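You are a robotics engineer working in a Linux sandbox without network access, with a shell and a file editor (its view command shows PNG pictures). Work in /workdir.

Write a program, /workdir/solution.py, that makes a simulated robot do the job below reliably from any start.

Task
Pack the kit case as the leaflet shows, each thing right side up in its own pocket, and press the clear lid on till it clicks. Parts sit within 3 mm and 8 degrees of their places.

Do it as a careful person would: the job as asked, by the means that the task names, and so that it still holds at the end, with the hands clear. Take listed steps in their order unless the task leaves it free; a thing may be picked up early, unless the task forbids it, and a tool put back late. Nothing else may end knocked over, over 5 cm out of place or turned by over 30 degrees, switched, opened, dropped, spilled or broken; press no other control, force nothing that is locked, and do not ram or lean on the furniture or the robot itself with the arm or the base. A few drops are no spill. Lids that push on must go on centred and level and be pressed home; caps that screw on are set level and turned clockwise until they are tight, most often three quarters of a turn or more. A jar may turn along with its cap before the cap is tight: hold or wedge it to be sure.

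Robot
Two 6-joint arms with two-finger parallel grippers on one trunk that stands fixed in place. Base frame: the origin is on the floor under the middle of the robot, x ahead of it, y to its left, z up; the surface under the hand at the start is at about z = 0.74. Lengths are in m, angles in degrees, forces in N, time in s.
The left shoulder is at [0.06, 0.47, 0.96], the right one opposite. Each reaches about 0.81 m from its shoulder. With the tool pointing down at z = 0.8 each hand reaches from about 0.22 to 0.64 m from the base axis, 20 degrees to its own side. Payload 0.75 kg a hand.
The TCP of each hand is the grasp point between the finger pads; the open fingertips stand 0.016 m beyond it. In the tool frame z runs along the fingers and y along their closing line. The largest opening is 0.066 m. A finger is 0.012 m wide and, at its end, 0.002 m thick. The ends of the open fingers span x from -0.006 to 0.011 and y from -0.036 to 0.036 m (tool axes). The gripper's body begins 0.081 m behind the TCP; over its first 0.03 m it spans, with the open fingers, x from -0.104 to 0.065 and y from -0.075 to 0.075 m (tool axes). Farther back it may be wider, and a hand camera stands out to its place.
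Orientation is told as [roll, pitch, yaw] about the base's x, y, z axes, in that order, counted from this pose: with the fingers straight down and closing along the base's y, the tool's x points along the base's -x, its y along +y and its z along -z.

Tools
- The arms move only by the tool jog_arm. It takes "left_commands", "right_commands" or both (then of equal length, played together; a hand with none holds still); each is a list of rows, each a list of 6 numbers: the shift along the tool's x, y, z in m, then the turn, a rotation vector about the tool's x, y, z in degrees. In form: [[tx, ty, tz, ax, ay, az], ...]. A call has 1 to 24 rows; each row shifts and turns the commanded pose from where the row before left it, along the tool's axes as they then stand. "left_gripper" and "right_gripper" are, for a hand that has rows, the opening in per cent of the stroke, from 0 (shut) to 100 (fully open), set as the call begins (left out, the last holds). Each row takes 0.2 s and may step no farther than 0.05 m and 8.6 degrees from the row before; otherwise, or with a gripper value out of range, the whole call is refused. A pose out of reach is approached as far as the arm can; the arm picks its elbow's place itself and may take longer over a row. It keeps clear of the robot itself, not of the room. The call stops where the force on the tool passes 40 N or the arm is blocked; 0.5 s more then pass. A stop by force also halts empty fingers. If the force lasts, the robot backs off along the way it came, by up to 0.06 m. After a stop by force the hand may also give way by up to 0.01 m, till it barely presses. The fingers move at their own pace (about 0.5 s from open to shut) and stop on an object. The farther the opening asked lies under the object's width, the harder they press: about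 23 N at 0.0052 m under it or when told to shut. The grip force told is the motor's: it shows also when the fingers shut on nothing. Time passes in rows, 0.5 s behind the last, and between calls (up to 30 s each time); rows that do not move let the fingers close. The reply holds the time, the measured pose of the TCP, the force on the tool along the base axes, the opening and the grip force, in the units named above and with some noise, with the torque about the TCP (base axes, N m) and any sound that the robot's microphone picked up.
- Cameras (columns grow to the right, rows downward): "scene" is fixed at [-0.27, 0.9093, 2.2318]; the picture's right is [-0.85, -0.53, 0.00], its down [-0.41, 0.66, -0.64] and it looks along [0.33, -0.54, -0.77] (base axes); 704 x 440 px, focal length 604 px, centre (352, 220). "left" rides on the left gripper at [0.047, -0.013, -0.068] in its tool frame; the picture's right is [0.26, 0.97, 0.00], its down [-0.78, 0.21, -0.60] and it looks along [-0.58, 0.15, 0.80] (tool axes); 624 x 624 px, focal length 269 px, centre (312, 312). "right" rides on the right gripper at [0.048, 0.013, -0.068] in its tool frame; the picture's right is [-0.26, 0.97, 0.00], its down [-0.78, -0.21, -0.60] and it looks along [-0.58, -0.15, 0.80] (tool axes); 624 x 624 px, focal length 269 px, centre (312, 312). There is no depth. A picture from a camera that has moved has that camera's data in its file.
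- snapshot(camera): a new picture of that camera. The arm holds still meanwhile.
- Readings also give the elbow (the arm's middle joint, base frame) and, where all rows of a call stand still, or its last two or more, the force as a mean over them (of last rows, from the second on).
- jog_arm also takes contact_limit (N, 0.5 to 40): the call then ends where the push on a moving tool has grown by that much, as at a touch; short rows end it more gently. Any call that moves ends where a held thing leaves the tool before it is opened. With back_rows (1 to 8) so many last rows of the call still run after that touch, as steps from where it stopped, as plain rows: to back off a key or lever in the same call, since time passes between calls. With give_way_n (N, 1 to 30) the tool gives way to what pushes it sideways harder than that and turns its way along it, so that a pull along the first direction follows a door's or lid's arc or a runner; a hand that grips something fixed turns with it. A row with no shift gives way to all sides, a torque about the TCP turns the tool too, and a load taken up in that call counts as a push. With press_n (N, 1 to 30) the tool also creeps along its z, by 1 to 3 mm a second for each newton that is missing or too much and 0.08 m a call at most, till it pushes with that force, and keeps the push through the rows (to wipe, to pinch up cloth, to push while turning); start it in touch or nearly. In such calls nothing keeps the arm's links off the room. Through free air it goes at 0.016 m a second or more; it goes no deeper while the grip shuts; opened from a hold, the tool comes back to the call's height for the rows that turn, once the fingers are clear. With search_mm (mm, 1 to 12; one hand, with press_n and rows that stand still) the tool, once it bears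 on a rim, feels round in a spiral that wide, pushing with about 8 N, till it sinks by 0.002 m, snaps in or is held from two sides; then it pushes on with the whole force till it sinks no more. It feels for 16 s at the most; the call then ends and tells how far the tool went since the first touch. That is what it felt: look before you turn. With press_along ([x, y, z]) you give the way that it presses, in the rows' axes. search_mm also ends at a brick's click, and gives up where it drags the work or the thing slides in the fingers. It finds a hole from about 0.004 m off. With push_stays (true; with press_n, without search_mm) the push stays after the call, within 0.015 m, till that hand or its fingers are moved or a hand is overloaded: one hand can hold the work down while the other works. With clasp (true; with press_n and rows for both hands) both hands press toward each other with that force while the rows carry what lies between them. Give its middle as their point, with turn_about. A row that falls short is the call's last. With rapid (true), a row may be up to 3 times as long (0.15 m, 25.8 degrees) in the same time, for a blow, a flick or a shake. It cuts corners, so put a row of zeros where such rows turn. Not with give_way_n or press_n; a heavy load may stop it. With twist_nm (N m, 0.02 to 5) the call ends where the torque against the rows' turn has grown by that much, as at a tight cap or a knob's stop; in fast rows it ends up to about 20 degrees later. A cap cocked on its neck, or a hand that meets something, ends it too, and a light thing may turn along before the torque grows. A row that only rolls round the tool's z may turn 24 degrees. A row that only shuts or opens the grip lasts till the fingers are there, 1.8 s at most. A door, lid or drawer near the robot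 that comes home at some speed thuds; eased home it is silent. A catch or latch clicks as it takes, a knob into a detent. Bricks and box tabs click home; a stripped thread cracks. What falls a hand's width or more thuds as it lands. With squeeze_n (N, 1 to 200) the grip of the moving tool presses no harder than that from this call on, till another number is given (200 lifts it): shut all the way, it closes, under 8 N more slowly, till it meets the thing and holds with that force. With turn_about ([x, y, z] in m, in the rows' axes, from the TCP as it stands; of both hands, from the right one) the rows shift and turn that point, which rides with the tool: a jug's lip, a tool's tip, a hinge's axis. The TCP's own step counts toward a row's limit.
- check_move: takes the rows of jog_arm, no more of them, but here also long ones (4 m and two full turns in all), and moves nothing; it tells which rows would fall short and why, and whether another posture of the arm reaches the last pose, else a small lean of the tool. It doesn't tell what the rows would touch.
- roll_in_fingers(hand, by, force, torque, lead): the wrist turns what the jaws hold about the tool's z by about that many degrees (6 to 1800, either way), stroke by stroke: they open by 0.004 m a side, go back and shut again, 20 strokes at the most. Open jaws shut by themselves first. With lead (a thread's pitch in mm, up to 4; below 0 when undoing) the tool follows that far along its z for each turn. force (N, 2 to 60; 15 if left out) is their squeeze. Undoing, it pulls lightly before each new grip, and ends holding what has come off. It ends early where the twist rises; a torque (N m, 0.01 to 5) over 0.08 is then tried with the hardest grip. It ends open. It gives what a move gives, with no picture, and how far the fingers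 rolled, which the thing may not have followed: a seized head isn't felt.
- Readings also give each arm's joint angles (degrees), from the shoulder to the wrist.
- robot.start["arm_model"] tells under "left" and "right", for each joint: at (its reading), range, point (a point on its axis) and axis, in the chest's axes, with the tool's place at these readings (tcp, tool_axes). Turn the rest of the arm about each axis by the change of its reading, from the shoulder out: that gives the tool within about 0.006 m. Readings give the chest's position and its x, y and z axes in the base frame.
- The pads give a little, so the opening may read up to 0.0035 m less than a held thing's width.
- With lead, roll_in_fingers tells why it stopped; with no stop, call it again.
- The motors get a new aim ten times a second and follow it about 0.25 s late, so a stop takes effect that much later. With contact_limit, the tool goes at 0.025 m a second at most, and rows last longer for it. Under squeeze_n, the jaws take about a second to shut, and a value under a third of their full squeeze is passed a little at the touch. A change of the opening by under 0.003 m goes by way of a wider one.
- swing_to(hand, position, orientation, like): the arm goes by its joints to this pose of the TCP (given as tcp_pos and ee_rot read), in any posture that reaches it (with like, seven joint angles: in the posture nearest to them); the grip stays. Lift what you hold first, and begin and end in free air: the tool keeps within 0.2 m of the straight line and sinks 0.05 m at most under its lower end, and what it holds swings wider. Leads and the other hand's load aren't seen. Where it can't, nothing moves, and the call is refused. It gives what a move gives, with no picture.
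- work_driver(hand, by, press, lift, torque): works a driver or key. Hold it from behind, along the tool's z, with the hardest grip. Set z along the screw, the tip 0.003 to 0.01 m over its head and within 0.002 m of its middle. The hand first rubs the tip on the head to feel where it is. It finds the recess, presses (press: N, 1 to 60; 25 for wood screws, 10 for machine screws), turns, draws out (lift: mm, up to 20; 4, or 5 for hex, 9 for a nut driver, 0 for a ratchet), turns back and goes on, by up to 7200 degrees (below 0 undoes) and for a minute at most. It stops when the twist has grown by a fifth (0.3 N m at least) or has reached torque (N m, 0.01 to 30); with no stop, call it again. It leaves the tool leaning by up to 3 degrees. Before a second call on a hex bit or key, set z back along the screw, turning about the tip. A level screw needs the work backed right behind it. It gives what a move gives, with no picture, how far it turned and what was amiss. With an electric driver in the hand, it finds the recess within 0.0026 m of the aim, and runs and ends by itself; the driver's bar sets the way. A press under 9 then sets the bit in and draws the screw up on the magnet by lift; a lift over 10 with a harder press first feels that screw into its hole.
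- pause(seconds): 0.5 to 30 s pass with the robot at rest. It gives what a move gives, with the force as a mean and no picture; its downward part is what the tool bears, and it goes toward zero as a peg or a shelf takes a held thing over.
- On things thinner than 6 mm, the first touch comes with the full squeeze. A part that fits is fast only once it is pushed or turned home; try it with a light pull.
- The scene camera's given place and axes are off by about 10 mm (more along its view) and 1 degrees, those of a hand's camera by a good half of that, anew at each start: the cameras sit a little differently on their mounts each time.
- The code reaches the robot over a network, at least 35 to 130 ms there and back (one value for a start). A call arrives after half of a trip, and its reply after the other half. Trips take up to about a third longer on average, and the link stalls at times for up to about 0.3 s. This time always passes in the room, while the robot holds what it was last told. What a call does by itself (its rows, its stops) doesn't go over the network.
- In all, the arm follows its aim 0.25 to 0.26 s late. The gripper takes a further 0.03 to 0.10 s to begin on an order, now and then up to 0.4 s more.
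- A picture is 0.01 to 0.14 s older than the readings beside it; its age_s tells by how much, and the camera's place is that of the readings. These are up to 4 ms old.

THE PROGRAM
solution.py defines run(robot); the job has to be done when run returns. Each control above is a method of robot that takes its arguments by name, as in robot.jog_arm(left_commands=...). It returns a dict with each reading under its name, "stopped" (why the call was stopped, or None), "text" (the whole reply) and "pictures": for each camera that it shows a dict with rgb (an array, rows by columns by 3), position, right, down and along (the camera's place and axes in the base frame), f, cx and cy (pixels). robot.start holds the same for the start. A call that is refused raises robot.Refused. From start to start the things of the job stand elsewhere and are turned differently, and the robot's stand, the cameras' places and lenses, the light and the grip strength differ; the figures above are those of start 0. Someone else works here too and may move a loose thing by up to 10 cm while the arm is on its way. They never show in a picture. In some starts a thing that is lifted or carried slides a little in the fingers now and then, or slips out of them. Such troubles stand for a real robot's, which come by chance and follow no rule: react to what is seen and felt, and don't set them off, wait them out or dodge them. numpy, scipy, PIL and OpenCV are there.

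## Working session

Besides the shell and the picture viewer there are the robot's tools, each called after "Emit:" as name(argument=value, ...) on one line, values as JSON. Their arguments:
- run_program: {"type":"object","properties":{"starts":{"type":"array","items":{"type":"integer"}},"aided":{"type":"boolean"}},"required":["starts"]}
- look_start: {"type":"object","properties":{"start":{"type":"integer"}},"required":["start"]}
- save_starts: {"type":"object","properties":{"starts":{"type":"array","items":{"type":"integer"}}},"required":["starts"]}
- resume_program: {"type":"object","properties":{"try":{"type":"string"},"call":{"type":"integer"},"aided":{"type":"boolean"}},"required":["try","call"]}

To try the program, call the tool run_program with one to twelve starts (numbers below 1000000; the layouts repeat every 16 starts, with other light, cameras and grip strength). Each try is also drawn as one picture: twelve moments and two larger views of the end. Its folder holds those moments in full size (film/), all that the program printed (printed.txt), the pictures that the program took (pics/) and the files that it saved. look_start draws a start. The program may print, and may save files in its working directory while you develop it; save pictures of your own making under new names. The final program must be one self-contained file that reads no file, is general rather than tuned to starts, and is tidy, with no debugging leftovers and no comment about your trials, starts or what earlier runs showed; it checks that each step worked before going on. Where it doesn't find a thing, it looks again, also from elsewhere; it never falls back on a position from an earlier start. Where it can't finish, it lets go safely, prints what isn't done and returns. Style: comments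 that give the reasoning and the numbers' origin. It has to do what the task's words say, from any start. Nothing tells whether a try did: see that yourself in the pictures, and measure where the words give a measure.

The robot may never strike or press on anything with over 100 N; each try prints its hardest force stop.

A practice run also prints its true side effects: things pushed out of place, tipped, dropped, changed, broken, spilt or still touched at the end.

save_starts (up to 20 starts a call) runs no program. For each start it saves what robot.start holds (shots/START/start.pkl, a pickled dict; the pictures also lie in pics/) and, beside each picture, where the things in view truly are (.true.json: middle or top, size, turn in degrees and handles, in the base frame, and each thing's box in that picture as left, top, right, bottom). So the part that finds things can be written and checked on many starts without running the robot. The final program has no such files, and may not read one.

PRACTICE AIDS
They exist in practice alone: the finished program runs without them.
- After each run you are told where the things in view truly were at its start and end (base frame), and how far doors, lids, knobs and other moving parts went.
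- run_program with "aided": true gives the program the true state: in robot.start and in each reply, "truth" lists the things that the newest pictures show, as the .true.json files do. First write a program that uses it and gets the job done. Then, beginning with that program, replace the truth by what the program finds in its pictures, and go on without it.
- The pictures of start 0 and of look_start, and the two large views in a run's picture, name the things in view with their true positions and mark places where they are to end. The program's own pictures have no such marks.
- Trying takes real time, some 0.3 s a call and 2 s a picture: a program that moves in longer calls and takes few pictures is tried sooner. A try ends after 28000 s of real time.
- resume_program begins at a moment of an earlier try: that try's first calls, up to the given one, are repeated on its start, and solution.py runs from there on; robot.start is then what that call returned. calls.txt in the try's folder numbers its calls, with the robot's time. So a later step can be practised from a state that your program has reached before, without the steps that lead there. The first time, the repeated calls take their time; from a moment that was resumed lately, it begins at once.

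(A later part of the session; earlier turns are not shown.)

```bash
cd /workdir && ls && ls dev dev/src && cat dev/src/10_base.py
```

```text
__pycache__
dev
pics
runs
shots
solution.py
start0
dev:
arm.py
cal0.py
e2.py
e3.py
e4.py
e5.py
e6.py
e7.py
kin.py
lay.py
ld.py
lib.py
mk.sh
plot.py
rec.py
sheet.py
src
t1.py
t10.py
t11.py
t12.py
t13.py
t14.py
t15.py
t16.py
t2.py
t3.py
t4.py
t5.py
t6.py
t7.py
t8.py
t9.py

dev/src:
10_base.py
20_arm.py
30_view.py
40_case.py
50_parts.py
"""Packs the kit case in the leaflet's order and presses its clear lid on.

The pockets leave 0.75 mm a side, while the arms are read some 10 mm and several degrees off.
So each arm is first calibrated against the case, whose pockets make a good target. Then every
part is found, taken, measured in the fingers, lined up over its pocket, set in and checked.
Lengths are in m and angles in radians, unless a comment says otherwise.
"""
import cv2
import numpy as np
from scipy.optimize import least_squares
from scipy.spatial.transform import Rotation

MM = 0.001
DEG = np.pi / 180
TABLE = 0.74  # The world is laid so that the table has this height; calibration takes up the rest.
SIDES = ("left", "right")


class Trouble(Exception):
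    """A step did not work; the text says what was seen or felt."""


# ---------------------------------------------------------------- poses

def turn(vector):
    return Rotation.from_rotvec(vector).as_matrix()


def turn_vector(rotation):
    return Rotation.from_matrix(rotation).as_rotvec()


def about_z(angle):
    return turn(np.multiply.outer(angle, [0, 0, 1.0]))


def about_y(angle):
    return turn(np.multiply.outer(angle, [0, 1.0, 0]))


def pose(position=(0, 0, 0), rotation=np.eye(3)):
    """A 4 x 4 pose, or a stack of them."""
    position = np.asarray(position, float)
    out = np.zeros(np.broadcast_shapes(position.shape[:-1], rotation.shape[:-2]) + (4, 4))
    out[..., :3, :3], out[..., :3, 3], out[..., 3, 3] = rotation, position, 1
    return out


def level_pose(x, y, z, yaw=0.0):
    return pose([x, y, z], about_z(yaw))


def raised(place, height):
    return pose([0, 0, height]) @ place


def inverse(place):
    return np.linalg.inv(place)


def carry(place, points):
    """Points given in a pose's own frame, in the frame that the pose stands in."""
    return np.asarray(points) @ np.swapaxes(place[..., :3, :3], -1, -2) + place[..., None, :3, 3]


def small_move(six):
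    return pose(six[:3], turn(six[3:]))


def difference(a, b):
    """The shift and turn, in a's axes, that lead from pose a to pose b."""
    step = inverse(a) @ b
    return np.r_[step[:3, 3], turn_vector(step[:3, :3])]


def yaw_of(place):
    return np.arctan2(place[1, 0], place[0, 0])


def wrapped(angle, period=2 * np.pi):
    return (angle + period / 2) % period - period / 2


FINGERS_DOWN = np.diag([-1.0, 1.0, -1.0])


def hand_rotation(heading, tilt):
    """The fingers close along a level line; the camera looks, and the tips lean, toward heading."""
    return about_z(heading) @ about_y(-tilt) @ FINGERS_DOWN


# ---------------------------------------------------------------- the arm's geometry
# Links and joint ranges as robot.start["arm_model"] gives them; the ranges are kept some degrees
# short, the elbow short of straight (11 degrees) and the wrist's pitch short of its singularity.

SHOULDER = {"left": np.array([0.06, 0.47, 0.96]), "right": np.array([0.06, -0.47, 0.96])}
UPPER_ARM, FOREARM, HAND = np.array([0.06, 0, 0.3]), 0.3, 0.2
JOINTS_LOW = np.array([-165, -95, 24, -165, 14, -171]) * DEG
JOINTS_HIGH = np.array([165, 67, 168, 165, 121, 171]) * DEG


def chain(side, q):
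    """The tool's pose, and each joint's axis and a point on it."""
    swung = about_z(q[0])
    upper = swung @ about_y(q[1])
    fore = upper @ about_y(q[2])
    rolled = fore @ about_z(q[3])
    hand = rolled @ about_y(q[4])
    elbow = SHOULDER[side] + upper @ UPPER_ARM
    wrist = elbow + fore[:, 2] * FOREARM
    axes = np.array([swung[:, 2], swung[:, 1], swung[:, 1], fore[:, 2], rolled[:, 1], hand[:, 2]])
    points = np.array([SHOULDER[side], SHOULDER[side], elbow, wrist, wrist, wrist])
    return pose(wrist + hand[:, 2] * HAND, hand @ about_z(q[5])), axes, points


def forward(side, q):
    return chain(side, q)[0]


def backward(side, tool):
    """Elbow-up joint angles for a tool pose or a stack of them; too far a pose straightens the elbow."""
    wrist = tool[..., :3, 3] - tool[..., :3, 2] * HAND - SHOULDER[side]
    swing = np.arctan2(wrist[..., 1], wrist[..., 0])
    out, up = np.hypot(wrist[..., 0], wrist[..., 1]), wrist[..., 2]
    span, upper = np.hypot(out, up), np.linalg.norm(UPPER_ARM)
    cosine = np.clip((upper ** 2 + span ** 2 - FOREARM ** 2) / (2 * upper * span), -1, 1)
    lean = np.arctan2(out, up) - np.arccos(cosine)
    fore = np.arctan2(out - upper * np.sin(lean), up - upper * np.cos(lean))
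    lift = lean - np.arctan2(UPPER_ARM[0], UPPER_ARM[2])
    m = np.swapaxes(about_z(swing) @ about_y(fore), -1, -2) @ tool[..., :3, :3]
    return np.stack([swing, lift, fore - lift, np.arctan2(m[..., 1, 2], m[..., 0, 2]),
                     np.arccos(np.clip(m[..., 2, 2], -1, 1)), np.arctan2(m[..., 2, 1], -m[..., 2, 0])], -1)


def room_in_joints(q):
    """How far the tightest joint is from its end; below 0 is out of reach."""
    return np.minimum(q - JOINTS_LOW, JOINTS_HIGH - q).min(-1)


# ---------------------------------------------------------------- the gripper's shape
# Measured in its own and the other hand's camera, in tool axes (mm). A finger's sections from tip
# to root: z, x from and to, and how far its inner and outer face lie beyond half the opening.

FINGER = np.array([(16, -2, 8, 0, 2), (-20, -14, 18, 3, 17), (-35, -19, 22, 4.5, 24),
                   (-53, -26, 28, 6, 28), (-60, -25, 26, 7, 28)]) * MM
TIP = np.array([3, 0, 16]) * MM
BLOCKS = np.array([((-40, 32), (-80, 80), (-105, -75)),      # rail
                   ((-118, -60), (-33, 33), (-142, -93)),    # block on the far side
                   ((43, 67), (-27, 27), (-97, -73)),        # hand camera
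                   ((-40, 40), (-40, 40), (-220, -105))]) * MM  # wrist
FULL_GAP = 0.0661


def finger_corners(gap, sign):
    return np.array([(x, sign * (gap / 2 + y), z) for z, x0, x1, y0, y1 in FINGER
                     for x in (x0, x1) for y in (y0, y1)])


def gripper_points(gap):
    """Points all over the gripper, close enough together that no part fits between them."""
    points = []
    for z in np.r_[16:-20:-4, -20:-61:-8] * MM:
        x0, x1, y0, y1 = (np.interp(-z, -FINGER[:, 0], FINGER[:, k]) for k in range(1, 5))
        points += [(x, sign * (gap / 2 + y), z) for x in np.linspace(x0, x1, 4)
                   for y in (y0, (y0 + y1) / 2, y1) for sign in (-1, 1)]
    for block in BLOCKS:
        xs, ys = (np.linspace(low, high, int((high - low) / 0.012) + 2) for low, high in block[:2])
        points += [(x, y, z) for x in xs for y in ys for z in block[2]
                   if x in (xs[0], xs[-1]) or y in (ys[0], ys[-1])]
    return np.array(points)
```

```bash
cd /workdir && cat dev/src/20_arm.py dev/src/30_view.py
```

```text
# ---------------------------------------------------------------- moving an arm
# A joint sticks until its command leads it by more than its friction, and gravity shifts that dead
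# band. Measured by moving to and fro all over the table, in degrees: the band's half width, and
# what each metre of the arm's weighted lever adds to that width and to the band's middle.

FRICTION = np.array([0.16, 0.55, 0.6, 0.14, 0.24, 0.2]) * DEG
FRICTION_PER_LEVER = np.array([0, 0.85, 0, 0, 0, 0]) * DEG
SAG_PER_LEVER = np.array([0, -1.9, -0.8, -4.0, -2.2, 0]) * DEG
STILL = 0.03 * DEG  # Less than the readings resolve: such a joint is left stuck.
ROW_SHIFT, ROW_TURN, CALL_ROWS = 0.048, 8.3 * DEG, 24  # just inside what jog_arm takes


def read_tool(side, reply):
    rotation = Rotation.from_euler("xyz", reply[side + "_ee_rot"], degrees=True).as_matrix()
    return pose(reply[side + "_tcp_pos"], rotation @ FINGERS_DOWN)


def read_camera(picture):
    axes = np.array([picture["right"], picture["down"], picture["along"]]).T
    return pose(picture["position"], Rotation.from_matrix(axes).as_matrix())


class Arm:
    """One arm, told where to go in true world poses.

    The truth differs from the readings by an offset in each joint, a small move of the arm's
    base and one of the camera on its mount: 18 numbers, which calibration fills in.
    """

    def __init__(self, robot, side):
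        self.robot, self.side, self.reply = robot, side, robot.start
        self.read_mount = inverse(read_tool(side, robot.start)) @ read_camera(robot.start["pictures"][side])
        self.errors = np.zeros(18)
        self.mat_colour = None    # the table's mat in this hand's camera
        self.command = None       # the pose that the next row starts from; None after a stop
        self.bias = np.zeros(6)   # what the friction model lacks at present, learnt move by move

    def true_pose(self, q, errors=None):
        errors = self.errors if errors is None else errors
        return self._base(errors) @ forward(self.side, q + errors[:6])

    def camera_pose(self, q, errors=None):
        errors = self.errors if errors is None else errors
        return self.true_pose(q, errors) @ self.read_mount @ small_move(errors[12:])

    def joints_for(self, tool):
        return backward(self.side, inverse(self._base(self.errors)) @ tool) - self.errors[:6]

    def _base(self, errors):
        return pose(SHOULDER[self.side]) @ small_move(errors[6:12]) @ pose(-SHOULDER[self.side])

    @property
    def joints(self):
        return backward(self.side, read_tool(self.side, self.reply))

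    @property
    def tool(self):
        return self.true_pose(self.joints)

    @property
    def gap(self):
        return self.reply[self.side + "_finger_gap"]

    def dead_band(self, q):
        """The middle and the half width of the range of leads at which the joints stay stuck."""
        tool, axes, points = chain(self.side, q)
        shoulder, elbow, wrist = points[1], points[2], points[3]
        masses = ((1, 0.6, (shoulder + elbow) / 2), (2, 0.6, (elbow + wrist) / 2),
                  (5, 1.0, (wrist + tool[:3, 3]) / 2))
        lever = sum(mass * -np.cross(axes, centre - points)[:, 2] * (np.arange(6) <= last)
                    for last, mass, centre in masses)
        return SAG_PER_LEVER * lever + self.bias, FRICTION + FRICTION_PER_LEVER * np.abs(lever)

    def anchor(self):
        """Rows are relative; swing_to sets a known command, here one that holds the arm still."""
        q = self.joints
        self.bias = np.zeros(6)
        target = forward(self.side, q + self.dead_band(q)[0])
        angles = Rotation.from_matrix(target[:3, :3] @ FINGERS_DOWN).as_euler("xyz", degrees=True)
        self.reply = self.robot.swing_to(hand=self.side, position=target[:3, 3].tolist(), orientation=angles.tolist())
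        self.command = target

    def send(self, commands, gap=None, **options):
        """Plays joint commands, one a row; returns False where the robot cut them short."""
        rows = []
        for q in commands:
            target = forward(self.side, q)
            step = difference(self.command, target)
            count = int(max(np.linalg.norm(step[:3]) / ROW_SHIFT, np.linalg.norm(step[3:]) / ROW_TURN)) + 1
            part = turn(step[3:] / count)
            shift = step[:3] / count
            for _ in range(count):
                rows.append(np.r_[shift, step[3:] / count / DEG].tolist())
                shift = part.T @ shift
            self.command = target
        if gap is not None:
            options[self.side + "_gripper"] = float(np.clip(100 * gap / FULL_GAP, 0, 100))
        for first in range(0, len(rows), CALL_ROWS):
            self.reply = self.robot.jog_arm(**{self.side + "_commands": rows[first:first + CALL_ROWS]}, **options)
            if self.reply["stopped"] or "out of reach" in self.reply["text"]:
                self.command = None
                return False
        return True

    def follow(self, path, gap=None, free=True, **options):
        """Leads each joint along the path by the edge of its dead band, then eases it to the middle.

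        In free air, what is left of the error teaches the bias.
        """
        if self.command is None:
            self.anchor()
        start = self.joints
        at, way, commands = start, np.zeros(6), []
        for q in path:
            moving = np.abs(q - at) > STILL
            way, at = np.where(moving, np.sign(q - at), way), np.where(moving, q, at)
            middle, width = self.dead_band(q)
            commands.append(q + middle + way * width)
        if not self.send(commands + [commands[-1], path[-1] + middle], gap, **options):
            return False
        if free:
            self.bias += 0.5 * np.clip(path[-1] - self.joints, -0.6 * DEG, 0.6 * DEG)
        return True

    def straight(self, goal, speed=0.02, start=None):
        """Joint angles along a straight line, speed metres a row, the last row a short one."""
        start = self.tool if start is None else start
        step = difference(start, goal)
        count = int(max(np.linalg.norm(step[:3]) / speed, np.linalg.norm(step[3:]) / (7 * DEG))) + 1
        shares = np.arange(1, count + 1) / count
        if count > 1:
            shares = np.r_[shares[:-1], 1 - 0.25 / count, 1]
        path = self.joints_for(np.array([start @ small_move(step * share) for share in shares]))
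        if room_in_joints(path).min() < -3 * DEG:
            raise Trouble(f"a short move is out of the {self.side} arm's reach")
        return list(path)

    def go(self, goal, speed=0.02, gap=None, **options):
        return self.follow(self.straight(goal, speed), gap, **options)

    def set_gap(self, gap, **options):
        """Works the fingers alone; two still rows and the call's own wait give them their time."""
        if self.command is None:
            self.anchor()
        return self.send([backward(self.side, self.command)] * 2, gap, **options)


# ---------------------------------------------------------------- pictures

def sample(image, pixels):
    """Values of an image at an array of (column, row) places of two or more dimensions."""
    flat = np.ascontiguousarray(pixels, np.float32).reshape(pixels.shape[0], -1, 2)
    values = cv2.remap(image, flat, None, cv2.INTER_LINEAR, borderValue=0)
    return values.reshape(pixels.shape[:-1] + image.shape[2:])


class View:
    """One picture of a hand camera, with the joint angles that it was taken at."""

    def __init__(self, arm, picture, gap):
        self.arm = arm
        self.joints = backward(arm.side, read_camera(picture) @ inverse(arm.read_mount))
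        self.rgb = picture["rgb"]
        self.focal = picture["f"]
        self.centre = np.array([picture["cx"], picture["cy"]]) - 0.5  # pixel middles count from 0
        self.gap, self._paints = gap, {}
        self.update()

    def update(self):
        """Takes over the arm's latest calibration, and marks what the fingers hide."""
        self.tool, self.camera = self.arm.true_pose(self.joints), self.arm.camera_pose(self.joints)
        self.open = self.without([carry(self.tool, finger_corners(self.gap, sign)) for sign in (-1, 1)], 6,
                                 np.pad(np.ones(np.subtract(self.rgb.shape[:2], 6), np.uint8), 3))

    def project(self, points):
        """Pixels of world points; those behind the camera land far outside the picture."""
        local = (points - self.camera[:3, 3]) @ self.camera[:3, :3]
        return local[..., :2] / np.maximum(local[..., 2:], 0.004) * self.focal + self.centre

    def without(self, bodies, border, mask=None):
        """The mask of open pixels, less the convex bodies (sets of world points) and a border."""
        mask = (self.open if mask is None else mask).copy()
        for points in bodies:
            ahead = (points - self.camera[:3, 3]) @ self.camera[:3, 2] > 0.004
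            if ahead.sum() > 2:
                hull = cv2.convexHull(np.clip(self.project(points[ahead]), -5000, 5000).round().astype(np.int32))
                cv2.fillConvexPoly(mask, hull, 0)
                cv2.polylines(mask, [hull], True, 0, 2 * border + 1)
        return mask

    def painted(self, paint):
        """1 where the picture has that paint, else 0."""
        if paint not in self._paints:
            balanced = cv2.GaussianBlur(self.rgb * (MAT_TINT / self.arm.mat_colour).astype(np.float32), (3, 3), 0.6)
            hue, saturation, value = cv2.split(cv2.cvtColor(balanced, cv2.COLOR_RGB2HSV))
            (h0, h1), (s0, s1), (v0, v1) = paint
            in_hue = (hue >= h0) & (hue <= h1) if h0 < h1 else (hue >= h0) | (hue <= h1)
            self._paints[paint] = (in_hue & (saturation >= s0) & (saturation <= s1)
                                   & (value >= v0) & (value <= v1)).astype(np.int8)
        return self._paints[paint].astype(np.float32)

    def from_above(self, image, corner, size, cell, height):
        """The image as it lies on a level plane: columns run along x and rows along y from corner."""
        lens = np.array([[self.focal, 0, self.centre[0]], [0, self.focal, self.centre[1]], [0, 0, 1]])
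        plane = np.c_[[cell, 0, 0], [0, cell, 0], np.r_[corner, height] - self.camera[:3, 3]]
        mapping = lens @ self.camera[:3, :3].T @ plane
        out = cv2.warpPerspective(image, mapping, size, flags=cv2.INTER_LINEAR | cv2.WARP_INVERSE_MAP)
        ahead = np.add.outer(mapping[2, 1] * np.arange(size[1]), mapping[2, 0] * np.arange(size[0])) + mapping[2, 2]
        out[ahead < 0.02] = 0
        return out


def look(arm):
    return View(arm, arm.robot.snapshot(camera=arm.side)["pictures"][arm.side], arm.gap)


# ---------------------------------------------------------------- fitting outlines to edges
# An outline is an array with a row for each point: its place and tangent in the thing's own frame,
# and +1 or -1 where the right or left of the tangent (seen from above) must be the brighter, else 0.

def circle(radius, z, count=32, centre=(0, 0), sign=0):
    angle = np.arange(count) * 2 * np.pi / count
    c, s, one = np.cos(angle), np.sin(angle), np.ones(count)
    return np.c_[centre[0] + radius * c, centre[1] + radius * s, z * one, -s, c, 0 * one, sign * one]


def segment(start, end, count, sign=0):
    """Points along a straight edge, clear of its two corners."""
    start, run = np.asarray(start, float), np.subtract(end, start)
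    places = start + np.outer((np.arange(count) + 1) / (count + 1), run)
    return np.c_[places, np.tile(np.r_[run / np.linalg.norm(run), sign], (count, 1))]


def corners(length, width, z, centre=(0, 0)):
    return np.array([(centre[0] + a * length / 2, centre[1] + b * width / 2, z)
                     for a, b in ((1, -1), (1, 1), (-1, 1), (-1, -1))])


def rectangle(length, width, z, spacing, centre=(0, 0), sign=0):
    points = corners(length, width, z, centre)
    return np.vstack([segment(a, b, max(3, int(np.linalg.norm(b - a) / spacing)), sign)
                      for a, b in zip(points, np.roll(points, -1, 0))])


def find_edges(view, mask, place, outline, reach):
    """Looks reach pixels to either side of each outline point for the best edge.

    Returns for the points in open view: their world places, the image normals, the edges'
    offsets in pixels and their contrast as a share of the brightness there.
    """
    points, tangents = carry(place, outline[:, :3]), outline[:, 3:6] @ place[:3, :3].T
    pixels = view.project(points)
    along = view.project(points + 0.1 * MM * tangents) - pixels
    along /= np.linalg.norm(along, axis=1, keepdims=True) + 1e-12
    normals = np.c_[-along[:, 1], along[:, 0]]
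    seen = sample(mask, pixels[:, None] + normals[:, None] * np.array([-2, 0, 2])[:, None]).min(1) > 0
    points, pixels, along, normals, signs = (a[seen] for a in (points, pixels, along, normals, outline[:, 6]))
    if not seen.any():
        return points, normals, np.zeros(0), np.zeros(0)
    steps = np.arange(-reach - 2, reach + 2.01, 0.5)
    line = pixels[:, None] + normals[:, None] * steps[:, None]
    profile = sum(sample(view.rgb, line + k * along[:, None]).astype(float) for k in (-1, 0, 1)) / 3
    rise = profile[:, 4:] + profile[:, 3:-1] - profile[:, 1:-3] - profile[:, :-4]
    step = np.where(signs[:, None] == 0, np.sqrt((rise ** 2).mean(2)), signs[:, None] * rise.mean(2)) / 2
    step = np.maximum(step, 0) * (sample(mask, line[:, 2:-2]) > 0)
    steps = steps[2:-2]
    peak = (step[:, 1:-1] >= step[:, :-2]) & (step[:, 1:-1] > step[:, 2:])
    best = (step[:, 1:-1] * peak * np.exp(-0.5 * (steps[1:-1] / reach) ** 2)).argmax(1) + 1
    rows = np.arange(len(best))
    before, top, after = (step[rows, best + k] for k in (-1, 0, 1))
    offsets = steps[best] + 0.25 * (after - before) / np.maximum(2 * top - before - after, 1e-6)
    contrast = top * peak[rows, best - 1] / (profile[rows, best + 2].mean(1) + 25)
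    return points, normals, np.clip(offsets, -reach - 1, reach + 1), contrast


class Fit:
    """Moves a thing's pose until its outline lies on the edges in one or more views.

    outline_from(eye) gives the outline as seen from a place in the thing's frame. doubt holds the
    expected error of the first guess, three shifts and three turns in the thing's axes; 0 holds
    one fast. reaches are the search widths in pixels, from coarse to fine.
    """

    def __init__(self, views, masks, outline_from, guess, doubt, reaches, least_contrast=0.06):
        self.place = guess
        prior = 1 / np.maximum(doubt, 1e-7) ** 2
        for reach in reaches:
            slopes, offsets, contrast = self._measure(views, masks, outline_from, reach)
            clear = np.clip(contrast / least_contrast - 1, 0, 1)
            so_far, move = difference(guess, self.place), np.zeros(6)
            noise = max(0.4, reach / 4)
            for spread in (2, 1.4, 1, 1):  # ever less patience with edges that belong to other things
                weights = clear / (1 + ((offsets - slopes @ move) / (spread * noise)) ** 2) ** 2 / noise ** 2
                self.information = slopes.T @ (slopes * weights[:, None])
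                move = np.linalg.solve(self.information + np.diag(prior),
                                       slopes.T @ (weights * offsets) - prior * so_far)
            self.place = self.place @ small_move(move)
        self.seen = len(offsets)
        self.hits = int(((np.abs(offsets - slopes @ move) < 1.0) & (contrast > least_contrast)).sum())
        self.share = self.hits / max(self.seen, 1)

    def _measure(self, views, masks, outline_from, reach):
        found = []
        for view, mask in zip(views, masks):
            outline = outline_from((inverse(self.place) @ view.camera)[:3, 3])
            points, normals, offsets, contrast = find_edges(view, mask, self.place, outline, reach)
            local = (points - view.camera[:3, 3]) @ view.camera[:3, :3]
            pull = np.c_[normals, -(normals * local[:, :2]).sum(1) / local[:, 2]] * view.focal / local[:, 2:]
            pull = pull @ view.camera[:3, :3].T @ self.place[:3, :3]
            found.append((np.c_[pull, np.cross(carry(inverse(self.place), points), pull)], offsets, contrast))
        return (np.concatenate(column) for column in zip(*found))
```

```bash
cd /workdir && cat dev/src/40_case.py dev/src/50_parts.py
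```

```text
# ---------------------------------------------------------------- the case
# Its frame has the origin in the middle of the foam's top, x along the long side and y toward the
# row of boxes. Sizes (mm) were measured from many calibrated pictures of the empty case.

FOAM, TRAY = (260 * MM, 170 * MM), (268 * MM, 178 * MM)
FOAM_TOP, TRAY_RIM, POCKET_DEPTH = TABLE + 22 * MM, TABLE + 12 * MM, 12 * MM
PLAY = 0.72 * MM  # between a part and its pocket, a side


class Kind:
    """A sort of part: a block of length x width x height (mm), or with no width a round one.

    paint is that of its top face; spot, if any, the paint and radius (mm) of a mark in its middle.
    """

    def __init__(self, name, length, width, height, paint, spot=None):
        self.name, self.round, self.paint, self.spot = name, width is None, paint, spot
        self.length, self.width, self.height = length * MM, (width or length) * MM, height * MM


# A paint is the range of hue (degrees), saturation and value in a picture that is balanced by the
# table's mat, the mat's value being 1. Each is two to three times as wide as the spread seen.
DARK = ((0, 360), (0, 1), (0, 0.56))
MAT = ((190, 214), (0.15, 0.36), (0.66, 1.3))
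MAT_TINT = np.array([0.76, 0.91, 1.0])
RED = Kind("red switch box", 72, 20, 23, ((350, 12), (0.35, 1), (0.75, 9)))
BROWN = Kind("brown switch box", 72, 20, 23, ((13, 33), (0.2, 0.7), (0.45, 1.02)))
BLUE = Kind("blue switch box", 72, 20, 23, ((208, 230), (0.45, 1), (0.9, 9)))
PACK = Kind("controller pack", 40, 26, 23, ((0, 360), (0, 0.13), (1.05, 9)), (((208, 235), (0.3, 1), (0.4, 1.2)), 5))
TIN = Kind("cable tin", 50, None, 24, ((115, 155), (0.22, 1), (0.5, 9)))
SEAT = Kind("ball seat", 44, None, 22, DARK, (DARK, 9))
BALL = Kind("ball", 34, None, 34, ((250, 285), (0.25, 1), (0.4, 9)))
LUBE = Kind("lube pot", 28, None, 28, ((44, 70), (0.25, 1), (0.95, 9)))
VIAL = Kind("screw vial", 19, None, 40, ((13, 38), (0.33, 1), (0.98, 9)))
KNOB = Kind("knob", 22, None, 22, ((34, 70), (0.2, 1), (0.6, 9)), (((0, 360), (0, 1), (0, 0.7)), 5))
LEG = Kind("tenting leg", 16, None, 34, DARK)
RING = Kind("spare ring", 42, None, 5, DARK, (MAT, 8))  # not on the leaflet: only to be kept clear of


class Pocket:
    def __init__(self, kind, x, y, yaw=0.0):
        self.kind, self.filled = kind, False
        self.place = level_pose(x * MM, y * MM, 0, yaw)

    def outline(self):
        """The pocket's lip in the case's frame: dark inside, bright foam outside."""
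        kind = self.kind
        lip = (circle(kind.length / 2 + PLAY, 0, sign=1) if kind.round else
               rectangle(kind.length + 2 * PLAY, kind.width + 2 * PLAY, 0, 4 * MM, sign=1))
        return np.c_[carry(self.place, lip[:, :3]), lip[:, 3:6] @ self.place[:3, :3].T, lip[:, 6]]


class Case:
    def __init__(self):
        self.place = None
        # In the leaflet's order: its steps 2, 3 and 4.
        self.pockets = [Pocket(RED, -85.35, 60.25), Pocket(BROWN, 0, 60.25), Pocket(BLUE, 85.35, 60.25),
                        Pocket(TIN, 6.0, 0), Pocket(SEAT, -52.2, 0), Pocket(BALL, -102.4, 0),
                        Pocket(PACK, 62.2, 0, 90 * DEG), Pocket(PACK, 104.4, 0, 90 * DEG),
                        Pocket(LUBE, 106.4, -60.2), Pocket(VIAL, 71.3, -60.2),
                        *(Pocket(KNOB, x, -60.2) for x in (39.15, 7.0)),
                        *(Pocket(LEG, x, -60.2) for x in (-24.1, -52.2, -80.3, -108.4))]

    def outline(self):
        return np.vstack([rectangle(*FOAM, 0, 5 * MM, sign=-1)]
                         + [pocket.outline() for pocket in self.pockets if not pocket.filled])

    def fit(self, view, guess, doubt, reaches, mask=None):
        outline = self.outline()
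        return Fit([view], [view.open if mask is None else mask], lambda eye: outline, guess, doubt, reaches)

    def _pattern(self, yaw, cell, size):
        """Bright foam, dark empty pockets and dark tray from above, and where the pattern counts."""
        grid = (np.indices((size, size)).T - (size - 1) / 2) * cell
        local = np.dstack([grid, np.zeros((size, size))]) @ about_z(yaw)
        beyond = (np.abs(local[..., :2]) - np.array(FOAM) / 2).max(2)
        pattern, counts = np.where(beyond < 0, 1, -1).astype(np.float32), beyond < 5 * MM
        for pocket in self.pockets:
            own, kind = carry(inverse(pocket.place), local)[..., :2], pocket.kind
            out = (np.linalg.norm(own, axis=2) - kind.length / 2 if kind.round else
                   (np.abs(own) - [kind.length / 2, kind.width / 2]).max(2))
            pattern[out < 0] = -1
            counts &= (out > 3 * MM) | (not pocket.filled)
        return (pattern - pattern[counts].mean()) * counts

    def search(self, view, mask=None):
        """Finds the case anywhere in a view, by its pattern and then by its edges; else None."""
        cell, size, corner = 3 * MM, 113, np.array([0.0, -0.7])
        grey = np.log(view.rgb.mean(2, dtype=np.float32) + 15)
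        top = view.from_above(grey, corner, (330, 440), cell, FOAM_TOP)
        seen = view.from_above((view.open if mask is None else mask).astype(np.float32), corner, (330, 440), cell, FOAM_TOP) > 0.99
        around = cv2.blur(top * seen, (25, 25)) / (cv2.blur(seen.astype(np.float32), (25, 25)) + 1e-3)
        relief = np.clip(top - around, -0.2, 0.2) * seen
        matches = []
        for yaw in np.arange(0, 360, 4) * DEG:
            _, score, _, at = cv2.minMaxLoc(cv2.matchTemplate(relief, self._pattern(yaw, cell, size), cv2.TM_CCORR))
            matches.append((score, *(corner + (np.array(at) + (size - 1) / 2) * cell), yaw))
        fits = [self.fit(view, level_pose(x, y, FOAM_TOP, yaw), ROUGH_CASE, (9, 7, 5, 4, 3, 2, 2), mask)
                for _, x, y, yaw in sorted(matches, reverse=True)[:4]]
        best = max(fits, key=lambda fit: fit.hits)
        return best if best.hits > 80 and best.share > 0.6 else None


# The task gives some millimetres and up to 6 degrees for an arm that is not calibrated.
ROUGH_CASE = np.array([0.015, 0.015, 0.015, 0.08, 0.08, 0.08])
ERROR_SIZES = np.repeat([2 * DEG, 2 * DEG, 5 * MM, 0.5 * DEG, 6 * MM, 0.5 * DEG], 3)


class Calibration:
    """Solves for both arms' errors and the case's place from sightings of the case."""

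    def __init__(self, arms):
        self.arms, self.sightings = arms, []

    def add(self, view, fit):
        """Keeps where the case lies from the camera, weighted by how well the picture tells it."""
        floor = np.diag(np.repeat([0.1 * MM, 0.03 * DEG], 3) ** 2)  # the readings' own steadiness
        spread = np.linalg.inv(fit.information + np.diag(1 / ROUGH_CASE ** 2)) + floor
        self.sightings.append((view.arm, view.joints, inverse(view.camera) @ fit.place,
                               np.linalg.cholesky(np.linalg.inv(spread)).T))

    def solve(self, case):
        """Updates the arms and the case; returns each sighting's misfit in its own sigmas."""
        def errors_of(arm, values):
            return values[:18] if arm.side == "left" else values[18:36]

        def misfits(values):
            place = level_pose(*values[36:38], FOAM_TOP, values[38])
            return np.array([weight @ difference(arm.camera_pose(q, errors_of(arm, values)) @ seen, place)
                             for arm, q, seen, weight in self.sightings])

        start = np.r_[self.arms["left"].errors, self.arms["right"].errors, case.place[:2, 3], yaw_of(case.place)]
        values = least_squares(lambda v: np.r_[misfits(v).ravel(), v[:36] / np.tile(ERROR_SIZES, 2)], start,
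                               x_scale=0.01, ftol=1e-4).x
        for arm in self.arms.values():
            arm.errors = errors_of(arm, values)
        case.place = level_pose(*values[36:38], FOAM_TOP, values[38])
        return np.sqrt((misfits(values) ** 2).mean(1))


# ---------------------------------------------------------------- the parts
# A part's frame has its origin in the middle of its foot, z up and x along its length.

def body_points(kind):
    """Points whose convex hull is the part."""
    if kind is BALL:
        radius = kind.length / 2
        return np.vstack([circle(radius * np.sin(a), radius * (1 - np.cos(a)), 12)[:, :3]
                          for a in np.linspace(0, np.pi, 7)])
    if kind.round:
        return np.vstack([circle(kind.length / 2, z, 16)[:, :3] for z in (0, kind.height)])
    return np.vstack([corners(kind.length, kind.width, z) for z in (0, kind.height)])


def part_outline(kind, eye):
    """The edges of a part that show from eye: its top, its flanks and the near side of its foot."""
    radius, height = kind.length / 2, kind.height
    if kind is BALL:
        sight = eye - [0, 0, radius]
        share = radius / np.linalg.norm(sight)
        rim = circle(radius * np.sqrt(1 - share ** 2), radius * share, 48)
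        axes = Rotation.align_vectors([sight], [[0, 0, 1]])[0].as_matrix()
        return np.c_[rim[:, :3] @ axes.T + [0, 0, radius], rim[:, 3:6] @ axes.T, rim[:, 6]]
    if kind.round:
        edges, away = [circle(radius, height, 40)], np.hypot(eye[0], eye[1])
        if away > radius + 0.15 * eye[2]:  # from straighter above, the flank merges with the top's edge
            foot = circle(radius, 0, 40)
            edges.append(foot[foot[:, :2] @ eye[:2] > radius ** 2])
            for angle in np.arctan2(eye[1], eye[0]) + np.array([-1, 1]) * np.arccos(radius / away):
                at = radius * np.array([np.cos(angle), np.sin(angle)])
                edges.append(segment([*at, 0], [*at, height], 8))
        return np.vstack(edges)
    edges, foot = [rectangle(kind.length, kind.width, height, 2.5 * MM)], corners(kind.length, kind.width, 0)
    for a, b in zip(foot, np.roll(foot, -1, 0)):
        length = np.linalg.norm(b - a)
        if np.cross(b - a, [0, 0, 1]) @ (eye - a) / length > 0.15 * eye[2]:
            edges += [segment(a, b, int(length / (2.5 * MM)))] + [segment(c, c + [0, 0, height], 5) for c in (a, b)]
    return np.vstack(edges)


def fit_part(kind, views, masks, guess, doubt, reaches):
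    return Fit(views, masks, lambda eye: part_outline(kind, eye), guess, doubt, reaches)


def likeness(kind, views, masks, place):
    """About 1 where the kind's top face shows at that place, near 0 where not; None if out of view."""
    top = kind.height * (0.5 if kind is BALL else 1)
    if kind.round:
        face, beyond = circle(kind.length * 0.36, top, 24), circle(kind.length / 2 + 5 * MM, top, 24)
    else:
        face, beyond = (rectangle(kind.length + grow, kind.width + grow, top, 3 * MM) for grow in (-4 * MM, 8 * MM))
    tests = [(face, kind.paint), (beyond, kind.paint)]
    if kind.spot:
        tests.append((circle(kind.spot[1] * MM * 0.7, top, 12), kind.spot[0]))
    shares = []
    for points, paint in tests:
        seen, matching = 0, 0
        for view, mask in zip(views, masks):
            pixels = view.project(carry(place, points[:, :3]))[None]
            shown = sample(mask, pixels) > 0
            if shown.any():
                seen, matching = seen + shown.sum(), matching + sample(view.painted(paint), pixels)[shown].sum()
        if seen < 0.3 * len(points):
            return None
        shares.append(matching / seen)
    return (shares[0] - shares[1]) * (0.25 + 0.75 * shares[2] if kind.spot else 1)


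# ---------------------------------------------------------------- searching the table
# Maps of the table: columns run along x and rows along y.

MAP_CORNER, MAP_CELL, MAP_SIZE = np.array([0.0, -0.84]), 2 * MM, (520, 800)
ON_TABLE = np.array([6 * MM, 6 * MM, 1.5 * MM, 0, 0, 0.15])  # doubt for a thing known to stand level


def to_cells(points):
    return (np.asarray(points)[..., :2] - MAP_CORNER) / MAP_CELL


def from_cells(column, row):
    return MAP_CORNER + np.array([column, row]) * MAP_CELL


def disc(radius):
    reach = int(radius / MAP_CELL) + 1
    return (np.hypot(*(np.indices((2 * reach + 1,) * 2) - reach)) * MAP_CELL <= radius).astype(np.uint8)


def fill(chart, points, value):
    """Sets the convex hull of world points to that value in a map."""
    cv2.fillConvexPoly(chart, cv2.convexHull((to_cells(points) * 16).astype(np.int32)), value, shift=4)


def mosaic(views, masks, images, height):
    """The mean of the views' images on a level plane, and how well each cell is seen.

    A view counts up to 55 degrees off the vertical, and the more the steeper it looks.
    """
    total, weight = np.zeros(MAP_SIZE[::-1], np.float32), np.zeros(MAP_SIZE[::-1], np.float32)
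    for view, mask, image in zip(views, masks, images):
        rows, columns = np.indices(mask.shape, np.float32)
        rays = np.dstack([(columns - view.centre[0]) / view.focal, (rows - view.centre[1]) / view.focal, rows * 0 + 1])
        steep = -(rays @ view.camera[2, :3]) / np.linalg.norm(rays, axis=2)
        trust = (np.maximum(steep - 0.57, 0) * mask).astype(np.float32)
        flat = view.from_above(np.dstack([trust * image, trust]), MAP_CORNER, MAP_SIZE, MAP_CELL, height)
        total, weight = total + flat[..., 0], weight + flat[..., 1]
    return total / (weight + 1e-4), weight


def search_parts(kind, views, masks, count, base=TABLE):
    """Up to count places where that kind stands upright, the most convincing first."""
    top = base + kind.height * (0.5 if kind is BALL else 1)
    paint, weight = mosaic(views, masks, [view.painted(kind.paint) for view in views], top)
    inner, outer = disc(kind.length / 2), disc(kind.length / 2 + 7 * MM)
    inner = np.pad(inner, (len(outer) - len(inner)) // 2).astype(np.float32)
    area = inner.sum() if kind.round else kind.length * kind.width / MAP_CELL ** 2
    response = cv2.filter2D(paint, -1, inner / area - (outer - inner) / (outer - inner).sum())
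    found = []
    for _ in range(count + 5):
        _, best, _, at = cv2.minMaxLoc(response)
        if best < 0.15:
            break
        cv2.circle(response, at, int(kind.length * 0.6 / MAP_CELL), 0, -1)
        centre, yaw = from_cells(*at), 0.0
        if not kind.round:  # the paint's own middle and long axis
            cells = np.argwhere(paint > 0.3)[:, ::-1]
            cells = cells[np.linalg.norm(cells - at, axis=1) * MAP_CELL < np.hypot(kind.length, kind.width) * 0.55]
            if len(cells) < 10:
                continue
            middle, (a, b), angle = cv2.minAreaRect(cells.astype(np.float32))
            centre, yaw = from_cells(*middle), (angle + 90 * (a < b)) * DEG
        near = [k for k, view in enumerate(views)
                if np.linalg.norm(view.camera[:2, 3] - centre) < 1.3 * (view.camera[2, 3] - top)]
        if not near:
            continue
        shown = [views[k] for k in near], [masks[k] for k in near]
        fit = fit_part(kind, *shown, level_pose(*centre, base, yaw), ON_TABLE * [1, 1, 1, 1, 1, not kind.round], (5, 3, 2, 2))
        score = (likeness(kind, *shown, fit.place) or 0) * fit.share
        if score > 0.25 and all(np.linalg.norm(fit.place[:2, 3] - other[:2, 3]) > kind.width * 0.8 for _, other in found):
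            found.append((score, level_pose(*fit.place[:2, 3], base, yaw_of(fit.place))))
    return sorted(found, key=lambda entry: -entry[0])[:count]


# ---------------------------------------------------------------- the lid and the leaflet
# The lid is a clear box as large as the tray, with a dark band round its foot and a dark handle.
# Its frame is in the middle of the foot, x along the long side.

LID_WALL, LID_BAND, LID_HEIGHT = 3 * MM, 4 * MM, 44 * MM
HANDLE = Kind("lid's handle", 70, 14, 70, DARK)
# The leaflet is a sheet that leans back from the robot; its frame is in the middle of its foot.
LEAFLET_WIDTH, LEAFLET_SLOPE, LEAFLET_LEAN = 0.41, 0.30, 29 * DEG
PAPER = ((0, 360), (0, 0.17), (0.8, 9))


def lid_outline(eye):
    """The two edges that bound the dark band on each side as seen from eye, and the handle's top."""
    foot, edges = corners(*TRAY, 0), [rectangle(HANDLE.length, HANDLE.width, HANDLE.height, 3 * MM)]
    for a, b in zip(foot, np.roll(foot, -1, 0)):
        length = np.linalg.norm(b - a)
        outward = np.cross(b - a, [0, 0, 1]) / length
        from_outside = outward @ (eye - a) > 0
        for inset, z, sign in ((0, LID_BAND * (not from_outside), 1), (LID_WALL, LID_BAND * from_outside, -1)):
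            shift = np.array([0, 0, z]) - outward * inset
            edges.append(segment(a + shift, b + shift, int(length / (6 * MM)), sign))
    return np.vstack(edges)


def best_match(chart, pattern, yaws, size):
    """The level place (x, y, yaw) at which a pattern, given as a function of x and y, suits a map best."""
    grid = (np.indices((size, size)).T - (size - 1) / 2) * MAP_CELL
    padded, best = np.pad(chart, size // 2), (-np.inf,)
    for yaw in yaws:
        template = pattern(*np.moveaxis(grid @ about_z(yaw)[:2, :2], -1, 0)).astype(np.float32)
        _, score, _, at = cv2.minMaxLoc(cv2.matchTemplate(padded, template / np.abs(template).sum(), cv2.TM_CCORR))
        best = max(best, (score, *from_cells(*at), yaw))
    return best


def search_lid(views, masks):
    """The lid standing on the table, found by its band, a thin dark rectangle; else None."""
    grey, weight = mosaic(views, masks, [view.rgb.mean(2) / view.arm.mat_colour.mean() for view in views],
                          TABLE + LID_BAND / 2)
    grey[weight < 0.01] = 1
    valleys = np.minimum(cv2.morphologyEx(grey, cv2.MORPH_BLACKHAT, disc(7 * MM)), 0.15)
    _, x, y, yaw = best_match(
        cv2.GaussianBlur(valleys, (0, 0), 1),
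        lambda x, y: np.abs(np.maximum(np.abs(x) - TRAY[0] / 2, np.abs(y) - TRAY[1] / 2) + LID_WALL / 2) < 2 * MM,
        np.arange(0, 180, 2.5) * DEG, 165)
    fit = Fit(views, masks, lid_outline, level_pose(x, y, TABLE, yaw), ON_TABLE, (5, 3, 2, 2))
    return fit if fit.hits > 100 and fit.share > 0.4 else None


def search_leaflet(views, masks):
    """The leaflet's foot: a long strip of paper with the mat before it and beyond its ends."""
    paper, _ = mosaic(views, masks, [view.painted(PAPER) - view.painted(MAT) for view in views], TABLE + 8 * MM)

    def pattern(x, y):
        strip, across = (x > 0) & (x < 0.012), np.abs(y) - LEAFLET_WIDTH / 2
        return (strip & (across < 0)) * 1.0 - ((x < -0.006) & (x > -0.018) & (across < 0)) - (strip & (across > 0) & (across < 0.03))

    score, x, y, yaw = best_match(paper, pattern, np.arange(-40, 41, 2) * DEG, 241)
    return level_pose(x, y, TABLE, yaw) if score > 0.3 else None


def leaflet_points(leaflet):
    back, top = LEAFLET_SLOPE * np.sin(LEAFLET_LEAN), LEAFLET_SLOPE * np.cos(LEAFLET_LEAN)
    return carry(leaflet, [(x, side * LEAFLET_WIDTH / 2, z) for x, z in ((0, 0), (back, top), (back, 0)) for side in (-1, 1)])
```

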